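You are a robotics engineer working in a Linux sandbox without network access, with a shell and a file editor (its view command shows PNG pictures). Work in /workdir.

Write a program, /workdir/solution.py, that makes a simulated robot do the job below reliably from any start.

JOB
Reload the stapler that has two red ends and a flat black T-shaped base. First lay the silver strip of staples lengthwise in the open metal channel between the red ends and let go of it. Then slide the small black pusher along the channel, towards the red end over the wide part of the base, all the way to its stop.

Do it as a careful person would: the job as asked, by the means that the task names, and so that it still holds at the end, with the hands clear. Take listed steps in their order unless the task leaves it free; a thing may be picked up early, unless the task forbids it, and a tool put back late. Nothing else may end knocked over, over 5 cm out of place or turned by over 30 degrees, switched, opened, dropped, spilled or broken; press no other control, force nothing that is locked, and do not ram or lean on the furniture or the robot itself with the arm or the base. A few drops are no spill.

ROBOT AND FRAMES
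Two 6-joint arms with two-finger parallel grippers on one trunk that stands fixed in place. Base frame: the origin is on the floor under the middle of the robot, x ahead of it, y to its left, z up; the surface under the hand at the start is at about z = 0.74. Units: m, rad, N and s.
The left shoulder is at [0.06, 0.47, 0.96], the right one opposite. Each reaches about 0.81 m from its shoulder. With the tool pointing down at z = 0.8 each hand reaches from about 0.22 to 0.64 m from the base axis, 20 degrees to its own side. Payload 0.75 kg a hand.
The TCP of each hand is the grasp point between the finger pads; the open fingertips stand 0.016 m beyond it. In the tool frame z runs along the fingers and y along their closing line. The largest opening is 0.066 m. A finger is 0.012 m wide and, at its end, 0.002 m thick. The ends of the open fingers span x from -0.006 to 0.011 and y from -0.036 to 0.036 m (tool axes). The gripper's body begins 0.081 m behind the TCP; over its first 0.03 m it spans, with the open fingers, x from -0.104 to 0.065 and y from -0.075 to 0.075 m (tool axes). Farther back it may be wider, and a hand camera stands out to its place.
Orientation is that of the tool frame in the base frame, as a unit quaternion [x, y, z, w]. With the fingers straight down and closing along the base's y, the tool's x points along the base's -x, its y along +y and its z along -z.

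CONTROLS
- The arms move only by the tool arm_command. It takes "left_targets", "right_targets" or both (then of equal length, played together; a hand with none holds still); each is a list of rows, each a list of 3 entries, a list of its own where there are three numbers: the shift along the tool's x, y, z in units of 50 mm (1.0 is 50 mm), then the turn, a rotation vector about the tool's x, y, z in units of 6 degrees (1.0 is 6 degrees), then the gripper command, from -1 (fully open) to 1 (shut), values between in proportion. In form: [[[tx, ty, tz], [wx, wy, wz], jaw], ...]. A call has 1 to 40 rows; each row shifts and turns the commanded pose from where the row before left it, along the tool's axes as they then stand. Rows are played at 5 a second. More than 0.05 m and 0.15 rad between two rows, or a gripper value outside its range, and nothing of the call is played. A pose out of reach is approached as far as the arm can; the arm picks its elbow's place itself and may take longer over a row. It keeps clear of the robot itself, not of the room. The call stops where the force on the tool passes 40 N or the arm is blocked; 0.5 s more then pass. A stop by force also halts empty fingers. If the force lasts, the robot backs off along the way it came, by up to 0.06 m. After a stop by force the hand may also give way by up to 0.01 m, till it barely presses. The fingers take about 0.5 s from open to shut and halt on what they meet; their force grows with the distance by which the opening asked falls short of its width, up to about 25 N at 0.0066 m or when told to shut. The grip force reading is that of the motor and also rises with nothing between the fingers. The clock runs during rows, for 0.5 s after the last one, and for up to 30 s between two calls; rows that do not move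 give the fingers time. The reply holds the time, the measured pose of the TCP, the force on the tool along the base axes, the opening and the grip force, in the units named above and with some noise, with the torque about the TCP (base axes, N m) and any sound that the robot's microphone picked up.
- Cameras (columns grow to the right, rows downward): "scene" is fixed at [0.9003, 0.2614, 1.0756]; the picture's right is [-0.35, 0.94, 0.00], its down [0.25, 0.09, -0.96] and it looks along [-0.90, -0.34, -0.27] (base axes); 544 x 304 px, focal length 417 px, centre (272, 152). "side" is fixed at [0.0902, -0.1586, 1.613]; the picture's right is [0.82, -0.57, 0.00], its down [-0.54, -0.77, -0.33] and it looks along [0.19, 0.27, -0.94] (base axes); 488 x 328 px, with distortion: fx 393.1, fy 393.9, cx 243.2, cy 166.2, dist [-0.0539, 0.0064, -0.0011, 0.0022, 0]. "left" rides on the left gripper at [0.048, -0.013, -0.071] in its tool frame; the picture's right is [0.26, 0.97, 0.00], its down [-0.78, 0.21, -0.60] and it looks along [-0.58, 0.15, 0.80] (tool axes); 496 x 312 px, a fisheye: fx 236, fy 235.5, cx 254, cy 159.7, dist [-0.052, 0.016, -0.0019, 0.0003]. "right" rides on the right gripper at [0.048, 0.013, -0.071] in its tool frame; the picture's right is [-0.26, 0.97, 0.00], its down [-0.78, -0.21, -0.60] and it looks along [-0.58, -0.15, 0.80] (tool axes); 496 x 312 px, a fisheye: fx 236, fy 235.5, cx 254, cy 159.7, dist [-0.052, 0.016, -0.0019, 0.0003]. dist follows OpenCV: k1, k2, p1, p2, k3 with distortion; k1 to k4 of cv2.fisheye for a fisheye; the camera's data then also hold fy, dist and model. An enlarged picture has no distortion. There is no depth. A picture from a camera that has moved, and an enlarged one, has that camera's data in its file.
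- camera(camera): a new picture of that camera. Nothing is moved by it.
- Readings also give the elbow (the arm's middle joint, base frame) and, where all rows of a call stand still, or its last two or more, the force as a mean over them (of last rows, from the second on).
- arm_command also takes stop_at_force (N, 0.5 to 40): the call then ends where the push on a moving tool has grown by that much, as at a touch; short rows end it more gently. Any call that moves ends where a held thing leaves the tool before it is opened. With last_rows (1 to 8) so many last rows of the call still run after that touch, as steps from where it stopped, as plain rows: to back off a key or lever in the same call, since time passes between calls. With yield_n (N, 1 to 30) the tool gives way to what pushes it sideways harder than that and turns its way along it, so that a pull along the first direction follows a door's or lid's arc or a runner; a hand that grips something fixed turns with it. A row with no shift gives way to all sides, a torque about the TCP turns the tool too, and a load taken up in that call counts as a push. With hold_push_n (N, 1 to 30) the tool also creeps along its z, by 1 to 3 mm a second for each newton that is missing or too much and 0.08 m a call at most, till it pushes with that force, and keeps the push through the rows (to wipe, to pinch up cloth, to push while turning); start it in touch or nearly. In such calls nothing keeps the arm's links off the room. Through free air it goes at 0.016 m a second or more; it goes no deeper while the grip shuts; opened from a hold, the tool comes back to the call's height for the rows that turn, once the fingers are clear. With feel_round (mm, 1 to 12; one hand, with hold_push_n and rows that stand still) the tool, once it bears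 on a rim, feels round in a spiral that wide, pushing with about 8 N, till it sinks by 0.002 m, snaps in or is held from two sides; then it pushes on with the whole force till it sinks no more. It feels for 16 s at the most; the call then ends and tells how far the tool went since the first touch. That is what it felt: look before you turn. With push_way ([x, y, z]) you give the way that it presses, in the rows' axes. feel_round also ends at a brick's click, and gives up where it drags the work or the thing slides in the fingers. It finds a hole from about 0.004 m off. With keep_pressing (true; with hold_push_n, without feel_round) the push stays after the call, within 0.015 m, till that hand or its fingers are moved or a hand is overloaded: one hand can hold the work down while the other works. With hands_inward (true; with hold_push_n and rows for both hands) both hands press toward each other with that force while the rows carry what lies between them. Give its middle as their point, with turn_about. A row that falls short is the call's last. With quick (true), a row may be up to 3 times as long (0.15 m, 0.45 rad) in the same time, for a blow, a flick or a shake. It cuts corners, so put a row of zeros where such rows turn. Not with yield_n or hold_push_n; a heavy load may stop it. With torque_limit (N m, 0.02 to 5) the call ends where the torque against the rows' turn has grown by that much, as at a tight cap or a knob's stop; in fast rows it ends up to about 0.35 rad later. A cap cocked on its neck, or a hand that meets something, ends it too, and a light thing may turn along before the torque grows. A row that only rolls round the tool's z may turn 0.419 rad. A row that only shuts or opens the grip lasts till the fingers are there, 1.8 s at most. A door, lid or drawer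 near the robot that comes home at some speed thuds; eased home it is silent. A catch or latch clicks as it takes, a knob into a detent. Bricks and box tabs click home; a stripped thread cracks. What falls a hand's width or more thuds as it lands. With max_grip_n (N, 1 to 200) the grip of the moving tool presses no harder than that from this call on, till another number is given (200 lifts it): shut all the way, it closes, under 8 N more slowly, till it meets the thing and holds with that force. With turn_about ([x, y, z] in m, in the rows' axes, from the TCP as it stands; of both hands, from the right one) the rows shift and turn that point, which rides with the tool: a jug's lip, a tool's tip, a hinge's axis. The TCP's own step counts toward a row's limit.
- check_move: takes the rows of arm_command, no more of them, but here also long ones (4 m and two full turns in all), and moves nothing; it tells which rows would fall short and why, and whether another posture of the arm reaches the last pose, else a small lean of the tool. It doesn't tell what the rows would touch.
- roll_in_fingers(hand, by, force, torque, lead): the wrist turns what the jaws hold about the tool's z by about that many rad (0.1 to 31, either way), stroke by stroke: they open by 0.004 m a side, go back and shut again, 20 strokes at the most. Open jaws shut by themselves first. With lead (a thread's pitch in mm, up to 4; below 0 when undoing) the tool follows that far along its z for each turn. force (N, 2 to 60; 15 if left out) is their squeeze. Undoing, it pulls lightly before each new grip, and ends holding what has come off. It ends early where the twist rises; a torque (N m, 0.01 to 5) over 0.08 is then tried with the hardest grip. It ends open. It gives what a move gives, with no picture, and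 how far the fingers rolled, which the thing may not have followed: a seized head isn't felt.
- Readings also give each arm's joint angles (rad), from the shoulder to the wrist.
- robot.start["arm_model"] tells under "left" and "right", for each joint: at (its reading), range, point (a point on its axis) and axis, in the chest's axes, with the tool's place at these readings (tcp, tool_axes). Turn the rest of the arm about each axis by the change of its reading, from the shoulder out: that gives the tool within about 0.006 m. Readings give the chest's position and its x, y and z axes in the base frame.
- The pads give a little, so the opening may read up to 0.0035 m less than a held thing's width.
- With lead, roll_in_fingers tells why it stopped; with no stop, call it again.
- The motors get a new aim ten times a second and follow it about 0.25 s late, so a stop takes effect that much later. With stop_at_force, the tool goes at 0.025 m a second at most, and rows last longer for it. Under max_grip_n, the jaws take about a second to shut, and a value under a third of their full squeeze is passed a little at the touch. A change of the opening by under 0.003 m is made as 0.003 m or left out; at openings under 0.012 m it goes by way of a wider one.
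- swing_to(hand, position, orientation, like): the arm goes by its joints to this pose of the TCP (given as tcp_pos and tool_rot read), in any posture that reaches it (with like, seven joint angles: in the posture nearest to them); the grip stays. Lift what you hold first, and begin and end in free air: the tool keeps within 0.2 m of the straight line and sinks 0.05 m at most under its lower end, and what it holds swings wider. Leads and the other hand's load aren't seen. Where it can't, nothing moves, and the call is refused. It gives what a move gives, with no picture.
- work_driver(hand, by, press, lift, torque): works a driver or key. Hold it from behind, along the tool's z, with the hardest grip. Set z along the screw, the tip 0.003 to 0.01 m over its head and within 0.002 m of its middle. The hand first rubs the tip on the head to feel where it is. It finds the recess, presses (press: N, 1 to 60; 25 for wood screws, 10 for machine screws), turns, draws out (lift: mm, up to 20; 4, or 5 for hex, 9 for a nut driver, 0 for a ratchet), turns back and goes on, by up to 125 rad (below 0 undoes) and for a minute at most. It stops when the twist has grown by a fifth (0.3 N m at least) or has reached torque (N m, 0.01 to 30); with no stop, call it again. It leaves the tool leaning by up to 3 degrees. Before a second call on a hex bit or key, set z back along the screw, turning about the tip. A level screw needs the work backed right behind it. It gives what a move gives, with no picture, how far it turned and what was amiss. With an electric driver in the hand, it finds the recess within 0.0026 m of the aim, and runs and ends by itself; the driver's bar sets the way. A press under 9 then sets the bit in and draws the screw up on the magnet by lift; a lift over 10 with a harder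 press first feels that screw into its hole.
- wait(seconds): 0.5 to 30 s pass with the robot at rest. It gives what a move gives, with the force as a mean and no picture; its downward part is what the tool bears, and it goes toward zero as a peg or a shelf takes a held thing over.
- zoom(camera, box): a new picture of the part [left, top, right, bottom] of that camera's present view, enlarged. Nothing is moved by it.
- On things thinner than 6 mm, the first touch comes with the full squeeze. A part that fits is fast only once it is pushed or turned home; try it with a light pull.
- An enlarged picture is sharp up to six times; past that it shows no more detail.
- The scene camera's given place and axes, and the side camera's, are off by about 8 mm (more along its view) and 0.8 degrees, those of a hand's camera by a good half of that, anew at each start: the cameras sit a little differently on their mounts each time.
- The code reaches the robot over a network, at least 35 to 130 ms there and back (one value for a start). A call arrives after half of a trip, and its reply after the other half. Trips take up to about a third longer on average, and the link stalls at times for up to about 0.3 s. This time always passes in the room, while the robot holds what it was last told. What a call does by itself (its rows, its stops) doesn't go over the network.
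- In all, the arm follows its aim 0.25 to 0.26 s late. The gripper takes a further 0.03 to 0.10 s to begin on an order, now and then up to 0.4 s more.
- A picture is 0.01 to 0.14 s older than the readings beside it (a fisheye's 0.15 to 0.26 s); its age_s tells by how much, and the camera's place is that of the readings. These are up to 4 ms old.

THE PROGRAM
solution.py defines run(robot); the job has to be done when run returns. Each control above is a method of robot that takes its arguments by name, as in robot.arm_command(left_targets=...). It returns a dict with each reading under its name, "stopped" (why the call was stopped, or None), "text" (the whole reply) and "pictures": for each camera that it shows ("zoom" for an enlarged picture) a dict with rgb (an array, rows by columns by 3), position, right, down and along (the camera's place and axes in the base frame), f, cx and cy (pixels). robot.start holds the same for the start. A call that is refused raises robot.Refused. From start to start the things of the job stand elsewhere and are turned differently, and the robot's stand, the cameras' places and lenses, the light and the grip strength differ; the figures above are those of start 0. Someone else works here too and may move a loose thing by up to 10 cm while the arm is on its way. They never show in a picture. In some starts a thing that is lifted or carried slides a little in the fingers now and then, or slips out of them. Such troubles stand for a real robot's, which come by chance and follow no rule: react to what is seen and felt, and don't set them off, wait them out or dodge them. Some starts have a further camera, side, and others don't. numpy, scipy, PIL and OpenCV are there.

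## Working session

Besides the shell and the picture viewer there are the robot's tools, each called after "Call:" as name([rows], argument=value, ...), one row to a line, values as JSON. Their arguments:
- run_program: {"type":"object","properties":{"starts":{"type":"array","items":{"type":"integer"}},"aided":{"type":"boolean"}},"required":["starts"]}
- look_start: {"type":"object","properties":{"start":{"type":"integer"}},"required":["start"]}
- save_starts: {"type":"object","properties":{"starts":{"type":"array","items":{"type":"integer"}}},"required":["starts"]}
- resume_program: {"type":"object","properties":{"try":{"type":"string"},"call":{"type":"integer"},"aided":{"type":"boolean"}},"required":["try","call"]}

Start 0 reads:
t: 0.0
left_tcp_pos: [0.3445, 0.0832, 1.0285]
left_tool_rot: [0.001, 1.0, 0.005, -0.003]
left_contact_force: [-0.2, -1.6, 0.2]
left_torque: [0.02, 0.02, 0.01]
left_grip_width: 0.0659
left_grip_force: 0.1
left_joint angles: [0.937, 0.447, 0.0, 1.045, 0.0, 1.663, 0.935]
left_elbow: [0.1689, 0.3221, 1.205]
right_tcp_pos: [0.3799, -0.1729, 0.9661]
right_tool_rot: [0.0, 1.0, -0.005, -0.005]
right_contact_force: [-0.2, -0.6, 1.0]
right_torque: [-0.02, 0.02, 0.01]
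right_grip_width: 0.0659
right_grip_force: 0.0
right_joint angles: [0.749, 0.304, 0.0, 1.478, 0.0, 1.375, 0.747]
right_elbow: [0.1669, -0.3701, 1.229]
chest position: [0.0002, 0.0001, 0.9599]
chest axes: [[1.0, -0.0004, 0.0], [0.0004, 1.0, 0.0], [0.0, 0.0, 1.0]]
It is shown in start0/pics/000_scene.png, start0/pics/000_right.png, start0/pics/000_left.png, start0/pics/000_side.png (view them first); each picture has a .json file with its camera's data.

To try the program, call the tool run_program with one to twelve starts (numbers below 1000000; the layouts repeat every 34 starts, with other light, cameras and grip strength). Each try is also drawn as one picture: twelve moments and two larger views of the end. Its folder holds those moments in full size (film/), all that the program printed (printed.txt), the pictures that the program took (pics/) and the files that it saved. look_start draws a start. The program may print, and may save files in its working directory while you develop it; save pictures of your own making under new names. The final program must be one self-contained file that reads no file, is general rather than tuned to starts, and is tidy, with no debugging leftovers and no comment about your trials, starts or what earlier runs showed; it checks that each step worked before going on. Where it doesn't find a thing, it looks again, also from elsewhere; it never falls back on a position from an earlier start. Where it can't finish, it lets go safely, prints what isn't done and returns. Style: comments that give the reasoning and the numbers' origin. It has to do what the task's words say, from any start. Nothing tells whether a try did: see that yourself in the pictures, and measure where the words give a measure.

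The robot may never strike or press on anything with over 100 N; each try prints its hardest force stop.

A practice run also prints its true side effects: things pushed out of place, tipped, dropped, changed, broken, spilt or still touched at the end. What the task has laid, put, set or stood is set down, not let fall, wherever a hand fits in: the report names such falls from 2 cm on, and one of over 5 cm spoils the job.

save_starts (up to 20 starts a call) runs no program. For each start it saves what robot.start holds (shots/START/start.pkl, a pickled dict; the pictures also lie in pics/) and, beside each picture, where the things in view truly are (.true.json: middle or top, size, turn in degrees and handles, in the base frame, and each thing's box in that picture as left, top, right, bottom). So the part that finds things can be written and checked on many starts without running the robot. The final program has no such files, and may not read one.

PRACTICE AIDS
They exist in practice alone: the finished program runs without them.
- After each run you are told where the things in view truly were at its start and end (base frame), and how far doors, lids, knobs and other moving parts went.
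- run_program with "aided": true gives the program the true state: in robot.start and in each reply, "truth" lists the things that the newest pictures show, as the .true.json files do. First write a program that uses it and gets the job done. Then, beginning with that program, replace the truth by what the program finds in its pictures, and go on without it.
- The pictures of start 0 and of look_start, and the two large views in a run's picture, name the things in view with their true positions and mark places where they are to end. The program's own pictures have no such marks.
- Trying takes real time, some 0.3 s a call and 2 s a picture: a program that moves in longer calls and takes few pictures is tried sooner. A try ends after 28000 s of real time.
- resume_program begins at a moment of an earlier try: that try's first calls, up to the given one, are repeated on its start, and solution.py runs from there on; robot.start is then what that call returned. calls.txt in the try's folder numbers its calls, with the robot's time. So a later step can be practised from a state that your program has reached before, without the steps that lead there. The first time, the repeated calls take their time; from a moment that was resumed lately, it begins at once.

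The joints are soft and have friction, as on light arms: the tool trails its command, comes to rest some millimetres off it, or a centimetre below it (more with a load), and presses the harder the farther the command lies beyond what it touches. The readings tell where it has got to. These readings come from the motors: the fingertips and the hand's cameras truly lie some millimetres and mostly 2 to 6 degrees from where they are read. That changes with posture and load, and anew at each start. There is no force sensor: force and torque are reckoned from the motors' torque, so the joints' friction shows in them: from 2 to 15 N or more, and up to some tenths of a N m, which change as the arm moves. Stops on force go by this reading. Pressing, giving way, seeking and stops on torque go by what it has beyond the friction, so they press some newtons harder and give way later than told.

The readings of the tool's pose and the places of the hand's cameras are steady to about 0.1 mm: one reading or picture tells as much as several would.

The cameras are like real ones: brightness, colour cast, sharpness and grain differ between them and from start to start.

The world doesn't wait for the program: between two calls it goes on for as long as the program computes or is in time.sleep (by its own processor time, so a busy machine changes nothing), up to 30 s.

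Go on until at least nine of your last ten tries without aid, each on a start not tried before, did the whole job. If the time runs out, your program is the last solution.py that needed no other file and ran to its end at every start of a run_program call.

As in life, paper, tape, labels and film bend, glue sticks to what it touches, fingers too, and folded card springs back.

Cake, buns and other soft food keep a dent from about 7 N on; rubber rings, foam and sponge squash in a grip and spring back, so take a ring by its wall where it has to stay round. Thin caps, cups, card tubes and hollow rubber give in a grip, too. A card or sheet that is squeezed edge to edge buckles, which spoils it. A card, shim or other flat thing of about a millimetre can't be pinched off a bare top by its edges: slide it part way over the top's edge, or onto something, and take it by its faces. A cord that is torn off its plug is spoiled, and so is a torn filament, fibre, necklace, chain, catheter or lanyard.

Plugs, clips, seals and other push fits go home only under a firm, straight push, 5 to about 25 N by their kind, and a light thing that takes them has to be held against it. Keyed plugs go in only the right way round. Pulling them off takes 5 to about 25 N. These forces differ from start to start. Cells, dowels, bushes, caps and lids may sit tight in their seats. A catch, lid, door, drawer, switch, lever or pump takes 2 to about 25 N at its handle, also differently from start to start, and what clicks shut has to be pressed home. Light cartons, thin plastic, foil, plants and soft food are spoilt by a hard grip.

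```bash
cd /workdir; ls -laR . | head -50; cat start0/pics/*.json; nproc; python3 -c "import cv2,scipy,numpy;print(cv2.__version__,scipy.__version__,numpy.__version__)"; pip list 2>/dev/null
```

```text
.:
total 16
drwxr-xr-x  4 agent agent 4096 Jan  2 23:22 .
drwxr-xr-x 22 root  root  4096 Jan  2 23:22 ..
drwxr-xr-x  2 agent agent 4096 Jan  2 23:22 pics
drwxr-xr-x  3 agent agent 4096 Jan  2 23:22 start0

./pics:
total 8
drwxr-xr-x 2 agent agent 4096 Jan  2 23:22 .
drwxr-xr-x 4 agent agent 4096 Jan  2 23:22 ..

./start0:
total 12
drwxr-xr-x 3 agent agent 4096 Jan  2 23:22 .
drwxr-xr-x 4 agent agent 4096 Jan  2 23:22 ..
drwxr-xr-x 2 agent agent 4096 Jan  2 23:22 pics

./start0/pics:
total 988
drwxr-xr-x 2 agent agent   4096 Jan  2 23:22 .
drwxr-xr-x 3 agent agent   4096 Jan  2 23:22 ..
-rw-r--r-- 1 agent agent    272 Jan  1  1970 000_left.json
-rw-r--r-- 1 agent agent 224041 Jan  1  1970 000_left.png
-rw-r--r-- 1 agent agent    276 Jan  1  1970 000_right.json
-rw-r--r-- 1 agent agent 248521 Jan  1  1970 000_right.png
-rw-r--r-- 1 agent agent    196 Jan  1  1970 000_scene.json
-rw-r--r-- 1 agent agent 259623 Jan  1  1970 000_scene.png
-rw-r--r-- 1 agent agent    277 Jan  1  1970 000_side.json
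-rw-r--r-- 1 agent agent 247742 Jan  1  1970 000_side.png
{"position": [0.2965, 0.0694, 1.1008], "right": [-0.2548, 0.9669, 0.0129], "down": [0.7813, 0.198, 0.5919], "along": [0.5698, 0.1609, -0.8059], "f": 236.0, "cx": 254.0, "cy": 159.7, "fy": 235.5, "dist": [-0.052, 0.016, -0.0019, 0.0003], "model": "fisheye", "age_s": 0.182}{"position": [0.3321, -0.1603, 1.0381], "right": [0.2553, 0.9667, -0.0125], "down": [0.7828, -0.1991, 0.5896], "along": [0.5676, -0.1603, -0.8077], "f": 236.0, "cx": 254.0, "cy": 159.7, "fy": 235.5, "dist": [-0.052, 0.016, -0.0019, 0.0003], "model": "fisheye", "age_s": 0.247}{"position": [0.9003, 0.2614, 1.0756], "right": [-0.354, 0.9352, 0.0], "down": [0.2508, 0.0949, -0.9634], "along": [-0.901, -0.3411, -0.2682], "f": 417.4, "cx": 272.0, "cy": 152.0, "age_s": 0.052}{"position": [0.0902, -0.1586, 1.613], "right": [0.8209, -0.5711, 0.0], "down": [-0.5388, -0.7744, -0.3316], "along": [0.1894, 0.2722, -0.9434], "f": 393.1, "cx": 243.2, "cy": 166.2, "fy": 393.9, "dist": [-0.0539, 0.0064, -0.0011, 0.0022, 0], "model": "radial", "age_s": 0.052}2
4.12.0 1.16.1 2.3.5
```

View /workdir/start0/pics/000_scene.png

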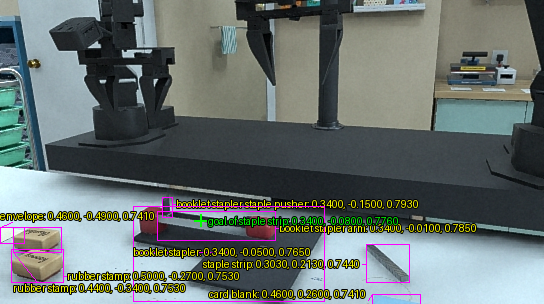

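View /workdir/start0/pics/000_right.png

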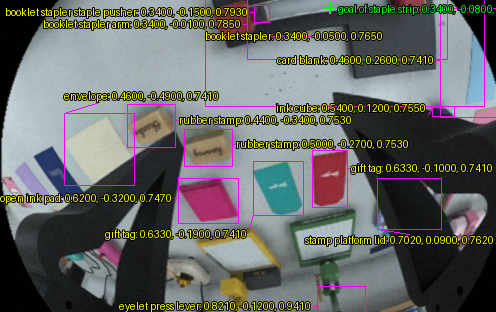

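View /workdir/start0/pics/000_left.png

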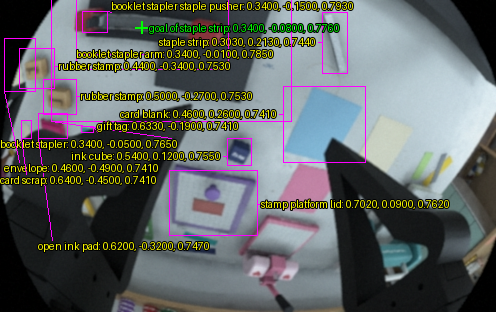

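View /workdir/start0/pics/000_side.png

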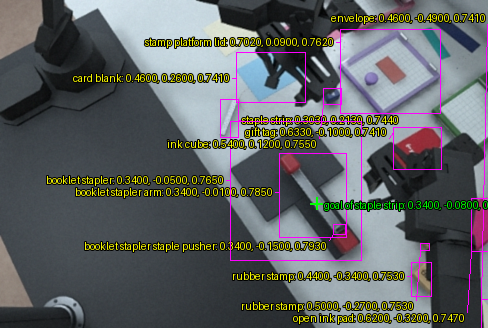

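Call:
save_starts(starts=[0,1,2,3,4,5,6,7,8,9,10,11,12,13,14,15,16,17,18,19])

```text
shots/0: start.pkl, pics/000_scene.true.json, pics/000_right.true.json, pics/000_left.true.json, pics/000_side.true.json
shots/1: start.pkl, pics/000_scene.true.json, pics/000_right.true.json, pics/000_left.true.json, pics/000_side.true.json
shots/2: start.pkl, pics/000_scene.true.json, pics/000_right.true.json, pics/000_left.true.json, pics/000_side.true.json
shots/3: start.pkl, pics/000_scene.true.json, pics/000_right.true.json, pics/000_left.true.json, pics/000_side.true.json
shots/4: start.pkl, pics/000_scene.true.json, pics/000_right.true.json, pics/000_left.true.json, pics/000_side.true.json
shots/5: start.pkl, pics/000_scene.true.json, pics/000_right.true.json, pics/000_left.true.json, pics/000_side.true.json
shots/6: start.pkl, pics/000_scene.true.json, pics/000_right.true.json, pics/000_left.true.json, pics/000_side.true.json
shots/7: start.pkl, pics/000_scene.true.json, pics/000_right.true.json, pics/000_left.true.json, pics/000_side.true.json
shots/8: start.pkl, pics/000_scene.true.json, pics/000_right.true.json, pics/000_left.true.json, pics/000_side.true.json
shots/9: start.pkl, pics/000_scene.true.json, pics/000_right.true.json, pics/000_left.true.json, pics/000_side.true.json
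shots/10: start.pkl, pics/000_scene.true.json, pics/000_right.true.json, pics/000_left.true.json, pics/000_side.true.json
shots/11: start.pkl, pics/000_scene.true.json, pics/000_right.true.json, pics/000_left.true.json, pics/000_side.true.json
shots/12: start.pkl, pics/000_scene.true.json, pics/000_right.true.json, pics/000_left.true.json, pics/000_side.true.json
shots/13: start.pkl, pics/000_scene.true.json, pics/000_right.true.json, pics/000_left.true.json, pics/000_side.true.json
shots/14: start.pkl, pics/000_scene.true.json, pics/000_right.true.json, pics/000_left.true.json, pics/000_side.true.json
shots/15: start.pkl, pics/000_scene.true.json, pics/000_right.true.json, pics/000_left.true.json, pics/000_side.true.json
shots/16: start.pkl, pics/000_scene.true.json, pics/000_right.true.json, pics/000_left.true.json, pics/000_side.true.json
shots/17: start.pkl, pics/000_scene.true.json, pics/000_right.true.json, pics/000_left.true.json, pics/000_side.true.json
shots/18: start.pkl, pics/000_scene.true.json, pics/000_right.true.json, pics/000_left.true.json, pics/000_side.true.json
shots/19: start.pkl, pics/000_scene.true.json, pics/000_right.true.json, pics/000_left.true.json, pics/000_side.true.json
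```

Call:
save_starts(starts=[20,21,22,23,24,25,26,27,28,29,30,31,32,33,34,35,36,37,38,39])

```text
shots/20: start.pkl, pics/000_scene.true.json, pics/000_right.true.json, pics/000_left.true.json, pics/000_side.true.json
shots/21: start.pkl, pics/000_scene.true.json, pics/000_right.true.json, pics/000_left.true.json, pics/000_side.true.json
shots/22: start.pkl, pics/000_scene.true.json, pics/000_right.true.json, pics/000_left.true.json, pics/000_side.true.json
shots/23: start.pkl, pics/000_scene.true.json, pics/000_right.true.json, pics/000_left.true.json, pics/000_side.true.json
shots/24: start.pkl, pics/000_scene.true.json, pics/000_right.true.json, pics/000_left.true.json, pics/000_side.true.json
shots/25: start.pkl, pics/000_scene.true.json, pics/000_right.true.json, pics/000_left.true.json, pics/000_side.true.json
shots/26: start.pkl, pics/000_scene.true.json, pics/000_right.true.json, pics/000_left.true.json, pics/000_side.true.json
shots/27: start.pkl, pics/000_scene.true.json, pics/000_right.true.json, pics/000_left.true.json, pics/000_side.true.json
shots/28: start.pkl, pics/000_scene.true.json, pics/000_right.true.json, pics/000_left.true.json, pics/000_side.true.json
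shots/29: start.pkl, pics/000_scene.true.json, pics/000_right.true.json, pics/000_left.true.json, pics/000_side.true.json
shots/30: start.pkl, pics/000_scene.true.json, pics/000_right.true.json, pics/000_left.true.json, pics/000_side.true.json
shots/31: start.pkl, pics/000_scene.true.json, pics/000_right.true.json, pics/000_left.true.json, pics/000_side.true.json
shots/32: start.pkl, pics/000_scene.true.json, pics/000_right.true.json, pics/000_left.true.json, pics/000_side.true.json
shots/33: start.pkl, pics/000_scene.true.json, pics/000_right.true.json, pics/000_left.true.json, pics/000_side.true.json
shots/34: start.pkl, pics/000_scene.true.json, pics/000_right.true.json, pics/000_left.true.json, pics/000_side.true.json
shots/35: start.pkl, pics/000_scene.true.json, pics/000_right.true.json, pics/000_left.true.json, pics/000_side.true.json
shots/36: start.pkl, pics/000_scene.true.json, pics/000_right.true.json, pics/000_left.true.json, pics/000_side.true.json
shots/37: start.pkl, pics/000_scene.true.json, pics/000_right.true.json, pics/000_left.true.json, pics/000_side.true.json
shots/38: start.pkl, pics/000_scene.true.json, pics/000_right.true.json, pics/000_left.true.json, pics/000_side.true.json
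shots/39: start.pkl, pics/000_scene.true.json, pics/000_right.true.json, pics/000_left.true.json, pics/000_side.true.json
```

```bash
cd /workdir; ls shots/0 shots/0/pics; cat shots/0/pics/000_side.true.json; python3 -c "
import pickle
d=pickle.load(open('shots/0/start.pkl','rb'))
for k,v in d.items():
    if k=='pictures':
        for c,p in v.items(): print(c,{a:(b if a!='rgb' else b.shape) for a,b in p.items()})
    else: print(k,repr(v))
"
```

```text
shots/0:
pics
start.pkl

shots/0/pics:
000_left.json
000_left.png
000_left.true.json
000_right.json
000_right.png
000_right.true.json
000_scene.json
000_scene.png
000_scene.true.json
000_side.json
000_side.png
000_side.true.json
{"time_s": 0.0, "things": [{"name": "staple strip", "centre": [0.303, 0.213, 0.744], "size": [0.012, 0.1, 0.008], "yaw": -53.0, "tilt": 0, "foot_top_z": [0.74, 0.748], "box": [220, 99, 238, 137]}, {"name": "booklet stapler staple channel", "top": [0.34, -0.08, 0.776], "size": [0.018, 0.12], "yaw": 180.0}, {"name": "booklet stapler staple pusher", "centre": [0.34, -0.15, 0.793], "handles": [[0.34, -0.15, 0.805]], "moves": "slides", "axis": [0.0, 1.0, 0.0], "now": 0.0, "shut_open": [0.0, 0.046], "box": [333, 224, 345, 234]}, {"name": "booklet stapler arm", "centre": [0.34, -0.01, 0.785], "handles": [[0.34, 0.025, 0.802]], "moves": "turns", "axis": [-1.0, 0.0, 0.0], "pivot": [0.34, -0.178, 0.78], "now": -0.0, "shut_open": [0.0, 5.0], "box": [279, 153, 346, 237]}, {"name": "booklet stapler", "centre": [0.34, -0.05, 0.765], "size": [0.22, 0.3, 0.05], "yaw": 180.0, "tilt": 0, "foot_top_z": [0.74, 0.79], "box": [230, 121, 361, 260]}, {"name": "rubber stamp", "centre": [0.5, -0.27, 0.753], "size": [0.06, 0.04, 0.027], "yaw": -90.0, "tilt": 0, "foot_top_z": [0.74, 0.767], "box": [420, 243, 429, 250]},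 {"name": "rubber stamp", "centre": [0.44, -0.34, 0.753], "size": [0.06, 0.04, 0.027], "yaw": -84.0, "tilt": 0, "foot_top_z": [0.74, 0.767], "box": [411, 262, 431, 296]}, {"name": "ink cube", "centre": [0.54, 0.12, 0.755], "size": [0.034, 0.034, 0.03], "yaw": -100.0, "tilt": 0, "foot_top_z": [0.74, 0.77], "box": [323, 88, 341, 104]}, {"name": "gift tag", "centre": [0.633, -0.19, 0.741], "size": [0.06, 0.126, 0.001], "yaw": -85.0, "tilt": 0, "foot_top_z": [0.74, 0.741]}, {"name": "gift tag", "centre": [0.633, -0.1, 0.741], "size": [0.06, 0.126, 0.001], "yaw": -94.0, "tilt": 0, "foot_top_z": [0.74, 0.741], "box": [393, 127, 441, 169]}, {"name": "card blank", "centre": [0.46, 0.26, 0.741], "size": [0.108, 0.14, 0.001], "yaw": -91.0, "tilt": 0, "foot_top_z": [0.74, 0.741], "box": [236, 52, 305, 102]}, {"name": "open ink pad", "centre": [0.62, -0.32, 0.747], "size": [0.082, 0.1, 0.014], "yaw": -90.0, "tilt": 0, "foot_top_z": [0.74, 0.754], "box": [471, 198, 495, 251]}, {"name": "envelope", "centre": [0.46, -0.49, 0.741], "size": [0.146, 0.111, 0.001], "yaw": -88.0, "tilt": 0, "foot_top_z": [0.74, 0.741], "box": [481, 299, 494, 334]}, {"name": "stamp platform lid", "centre": [0.702, 0.09, 0.762], "handles": [[0.635, 0.09, 0.784]], "moves": "turns", "axis": [0.0, 1.0, 0.0], "pivot": [0.803, 0.09, 0.761], "now": -0.8, "shut_open": [0.0, 168.0], "box": [340, 29, 440, 113]}, {"name": "card scrap", "centre": [0.64, -0.45, 0.741], "size": [0.03, 0.08, 0.001], "yaw": -105.0, "tilt": 0, "foot_top_z": [0.74, 0.741]}, {"name": "eyelet press lever", "centre": [0.821, -0.12, 0.941], "handles": [[0.796, -0.12, 0.971]], "moves": "turns", "axis": [0.0, -1.0, 0.0], "pivot": [0.896, -0.12, 0.852], "now": -0.0, "shut_open": [0.0, 46.0]}]}stopped None
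text 't: 0.0\nleft_tcp_pos: [0.3445, 0.0832, 1.0285]\nleft_tool_rot: [0.001, 1.0, 0.005, -0.003]\nleft_contact_force: [-0.2, -1.6, 0.2]\nleft_torque: [0.02, 0.02, 0.01]\nleft_grip_width: 0.0659\nleft_grip_force: 0.1\nleft_joint angles: [0.937, 0.447, 0.0, 1.045, 0.0, 1.663, 0.935]\nleft_elbow: [0.1689, 0.3221, 1.205]\nright_tcp_pos: [0.3799, -0.1729, 0.9661]\nright_tool_rot: [0.0, 1.0, -0.005, -0.005]\nright_contact_force: [-0.2, -0.6, 1.0]\nright_torque: [-0.02, 0.02, 0.01]\nright_grip_width: 0.0659\nright_grip_force: 0.0\nright_joint angles: [0.749, 0.304, 0.0, 1.478, 0.0, 1.375, 0.747]\nright_elbow: [0.1669, -0.3701, 1.229]\nchest position: [0.0002, 0.0001, 0.9599]\nchest axes: [[1.0, -0.0004, 0.0], [0.0004, 1.0, 0.0], [0.0, 0.0, 1.0]]'
t 0.0
left_tcp_pos [0.3445, 0.0832, 1.0285]
left_tool_rot [0.001, 1.0, 0.005, -0.003]
left_contact_force [-0.2, -1.6, 0.2]
left_torque [0.02, 0.02, 0.01]
left_grip_width 0.0659
left_grip_force 0.1
left_joint angles [0.937, 0.447, 0.0, 1.045, 0.0, 1.663, 0.935]
left_elbow [0.1689, 0.3221, 1.205]
right_tcp_pos [0.3799, -0.1729, 0.9661]
right_tool_rot [0.0, 1.0, -0.005, -0.005]
right_contact_force [-0.2, -0.6, 1.0]
right_torque [-0.02, 0.02, 0.01]
right_grip_width 0.0659
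right_grip_force 0.0
right_joint angles [0.749, 0.304, 0.0, 1.478, 0.0, 1.375, 0.747]
right_elbow [0.1669, -0.3701, 1.229]
chest position [0.0002, 0.0001, 0.9599]
chest axes [[1.0, -0.0004, 0.0], [0.0004, 1.0, 0.0], [0.0, 0.0, 1.0]]
scene {'position': array([0.9003, 0.2614, 1.0756]), 'right': array([-0.354 ,  0.9352,  0.    ]), 'down': array([ 0.2508,  0.0949, -0.9634]), 'along': array([-0.901 , -0.3411, -0.2682]), 'f': 417.4, 'cx': 272.0, 'cy': 152.0, 'age_s': 0.052, 'rgb': (304, 544, 3)}
right {'position': array([ 0.3321, -0.1603,  1.0381]), 'right': array([ 0.2553,  0.9667, -0.0125]), 'down': array([ 0.7828, -0.1991,  0.5896]), 'along': array([ 0.5676, -0.1603, -0.8077]), 'f': 236.0, 'cx': 254.0, 'cy': 159.7, 'fy': 235.5, 'dist': array([-0.052 ,  0.016 , -0.0019,  0.0003]), 'model': 'fisheye', 'age_s': 0.247, 'rgb': (312, 496, 3)}
left {'position': array([0.2965, 0.0694, 1.1008]), 'right': array([-0.2548,  0.9669,  0.0129]), 'down': array([0.7813, 0.198 , 0.5919]), 'along': array([ 0.5698,  0.1609, -0.8059]), 'f': 236.0, 'cx': 254.0, 'cy': 159.7, 'fy': 235.5, 'dist': array([-0.052 ,  0.016 , -0.0019,  0.0003]), 'model': 'fisheye', 'age_s': 0.182, 'rgb': (312, 496, 3)}
side {'position': array([ 0.0902, -0.1586,  1.613 ]), 'right': array([ 0.8209, -0.5711,  0.    ]), 'down': array([-0.5388, -0.7744, -0.3316]), 'along': array([ 0.1894,  0.2722, -0.9434]), 'f': 393.1, 'cx': 243.2, 'cy': 166.2, 'fy': 393.9, 'dist': array([-0.0539,  0.0064, -0.0011,  0.0022,  0.    ]), 'model': 'radial', 'age_s': 0.052, 'rgb': (328, 488, 3)}
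arm_model {'left': {'at': [0.93654, 0.44733, 0.0, 1.04458, 0.00035, 1.66347, 0.93497], 'range': [[-3.05433, 3.05433], [-1.81514, 1.22173], [0.0, 0.0], [0.03491, 3.10669], [-3.05433, 3.05433], [-1.8326, 2.19911], [-3.05433, 3.05433]], 'point': [[0.06, 0.47, -0.048], [0.06, 0.47, 0.0], [0.06, 0.47, 0.0], [0.1687, 0.3222, 0.2447], [0.2869, 0.1616, 0.2605], [0.346, 0.0813, 0.2683], [0.3451, 0.0825, 0.1636]], 'axis': [[0.0, 0.0, -1.0], [0.8055, 0.5926, 0.0], [0.0, 0.0, 0.0], [0.8055, 0.5926, 0.0], [-0.5908, 0.803, -0.0787], [0.8055, 0.5926, -0.0003], [0.0085, -0.011, 0.9999]], 'slides': [False, False, False, False, False, False, False], 'tcp': [0.3444, 0.0835, 0.0686], 'tool_axes': [[-1.0, 0.0007, 0.0077], [0.0008, 0.9999, 0.011], [-0.0077, 0.011, -0.9999]]}, 'right': {'at': [0.74857, 0.30316, 0.0, 1.47812, 0.00017, 1.37532, 0.74683], 'range': [[-3.05433, 3.05433], [-1.81514, 1.22173], [0.0, 0.0], [0.03491, 3.10669], [-3.05433, 3.05433], [-1.8326, 2.19911], [-3.05433, 3.05433]], 'point': [[0.06, -0.47, -0.0481], [0.06, -0.47, 0.0], [0.06, -0.47, 0.0], [0.1672, -0.3704, 0.2685], [0.3105, -0.2372, 0.2268], [0.3822, -0.1707, 0.2059], [0.381, -0.1717, 0.1012]], 'axis': [[0.0, 0.0, 1.0], [-0.6806, 0.7326, 0.0], [0.0, 0.0, 0.0], [-0.6806, 0.7326, 0.0], [0.7165, 0.6656, -0.2088], [-0.6806, 0.7327, 0.0001], [-0.011, -0.0101, -0.9999]], 'slides': [False, False, False, False, False, False, False], 'tcp': [0.3801, -0.1727, 0.0062], 'tool_axes': [[-0.9999, -0.0008, 0.0102], [-0.0009, 0.9999, -0.0101], [-0.0102, -0.0101, -0.9999]]}}
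```

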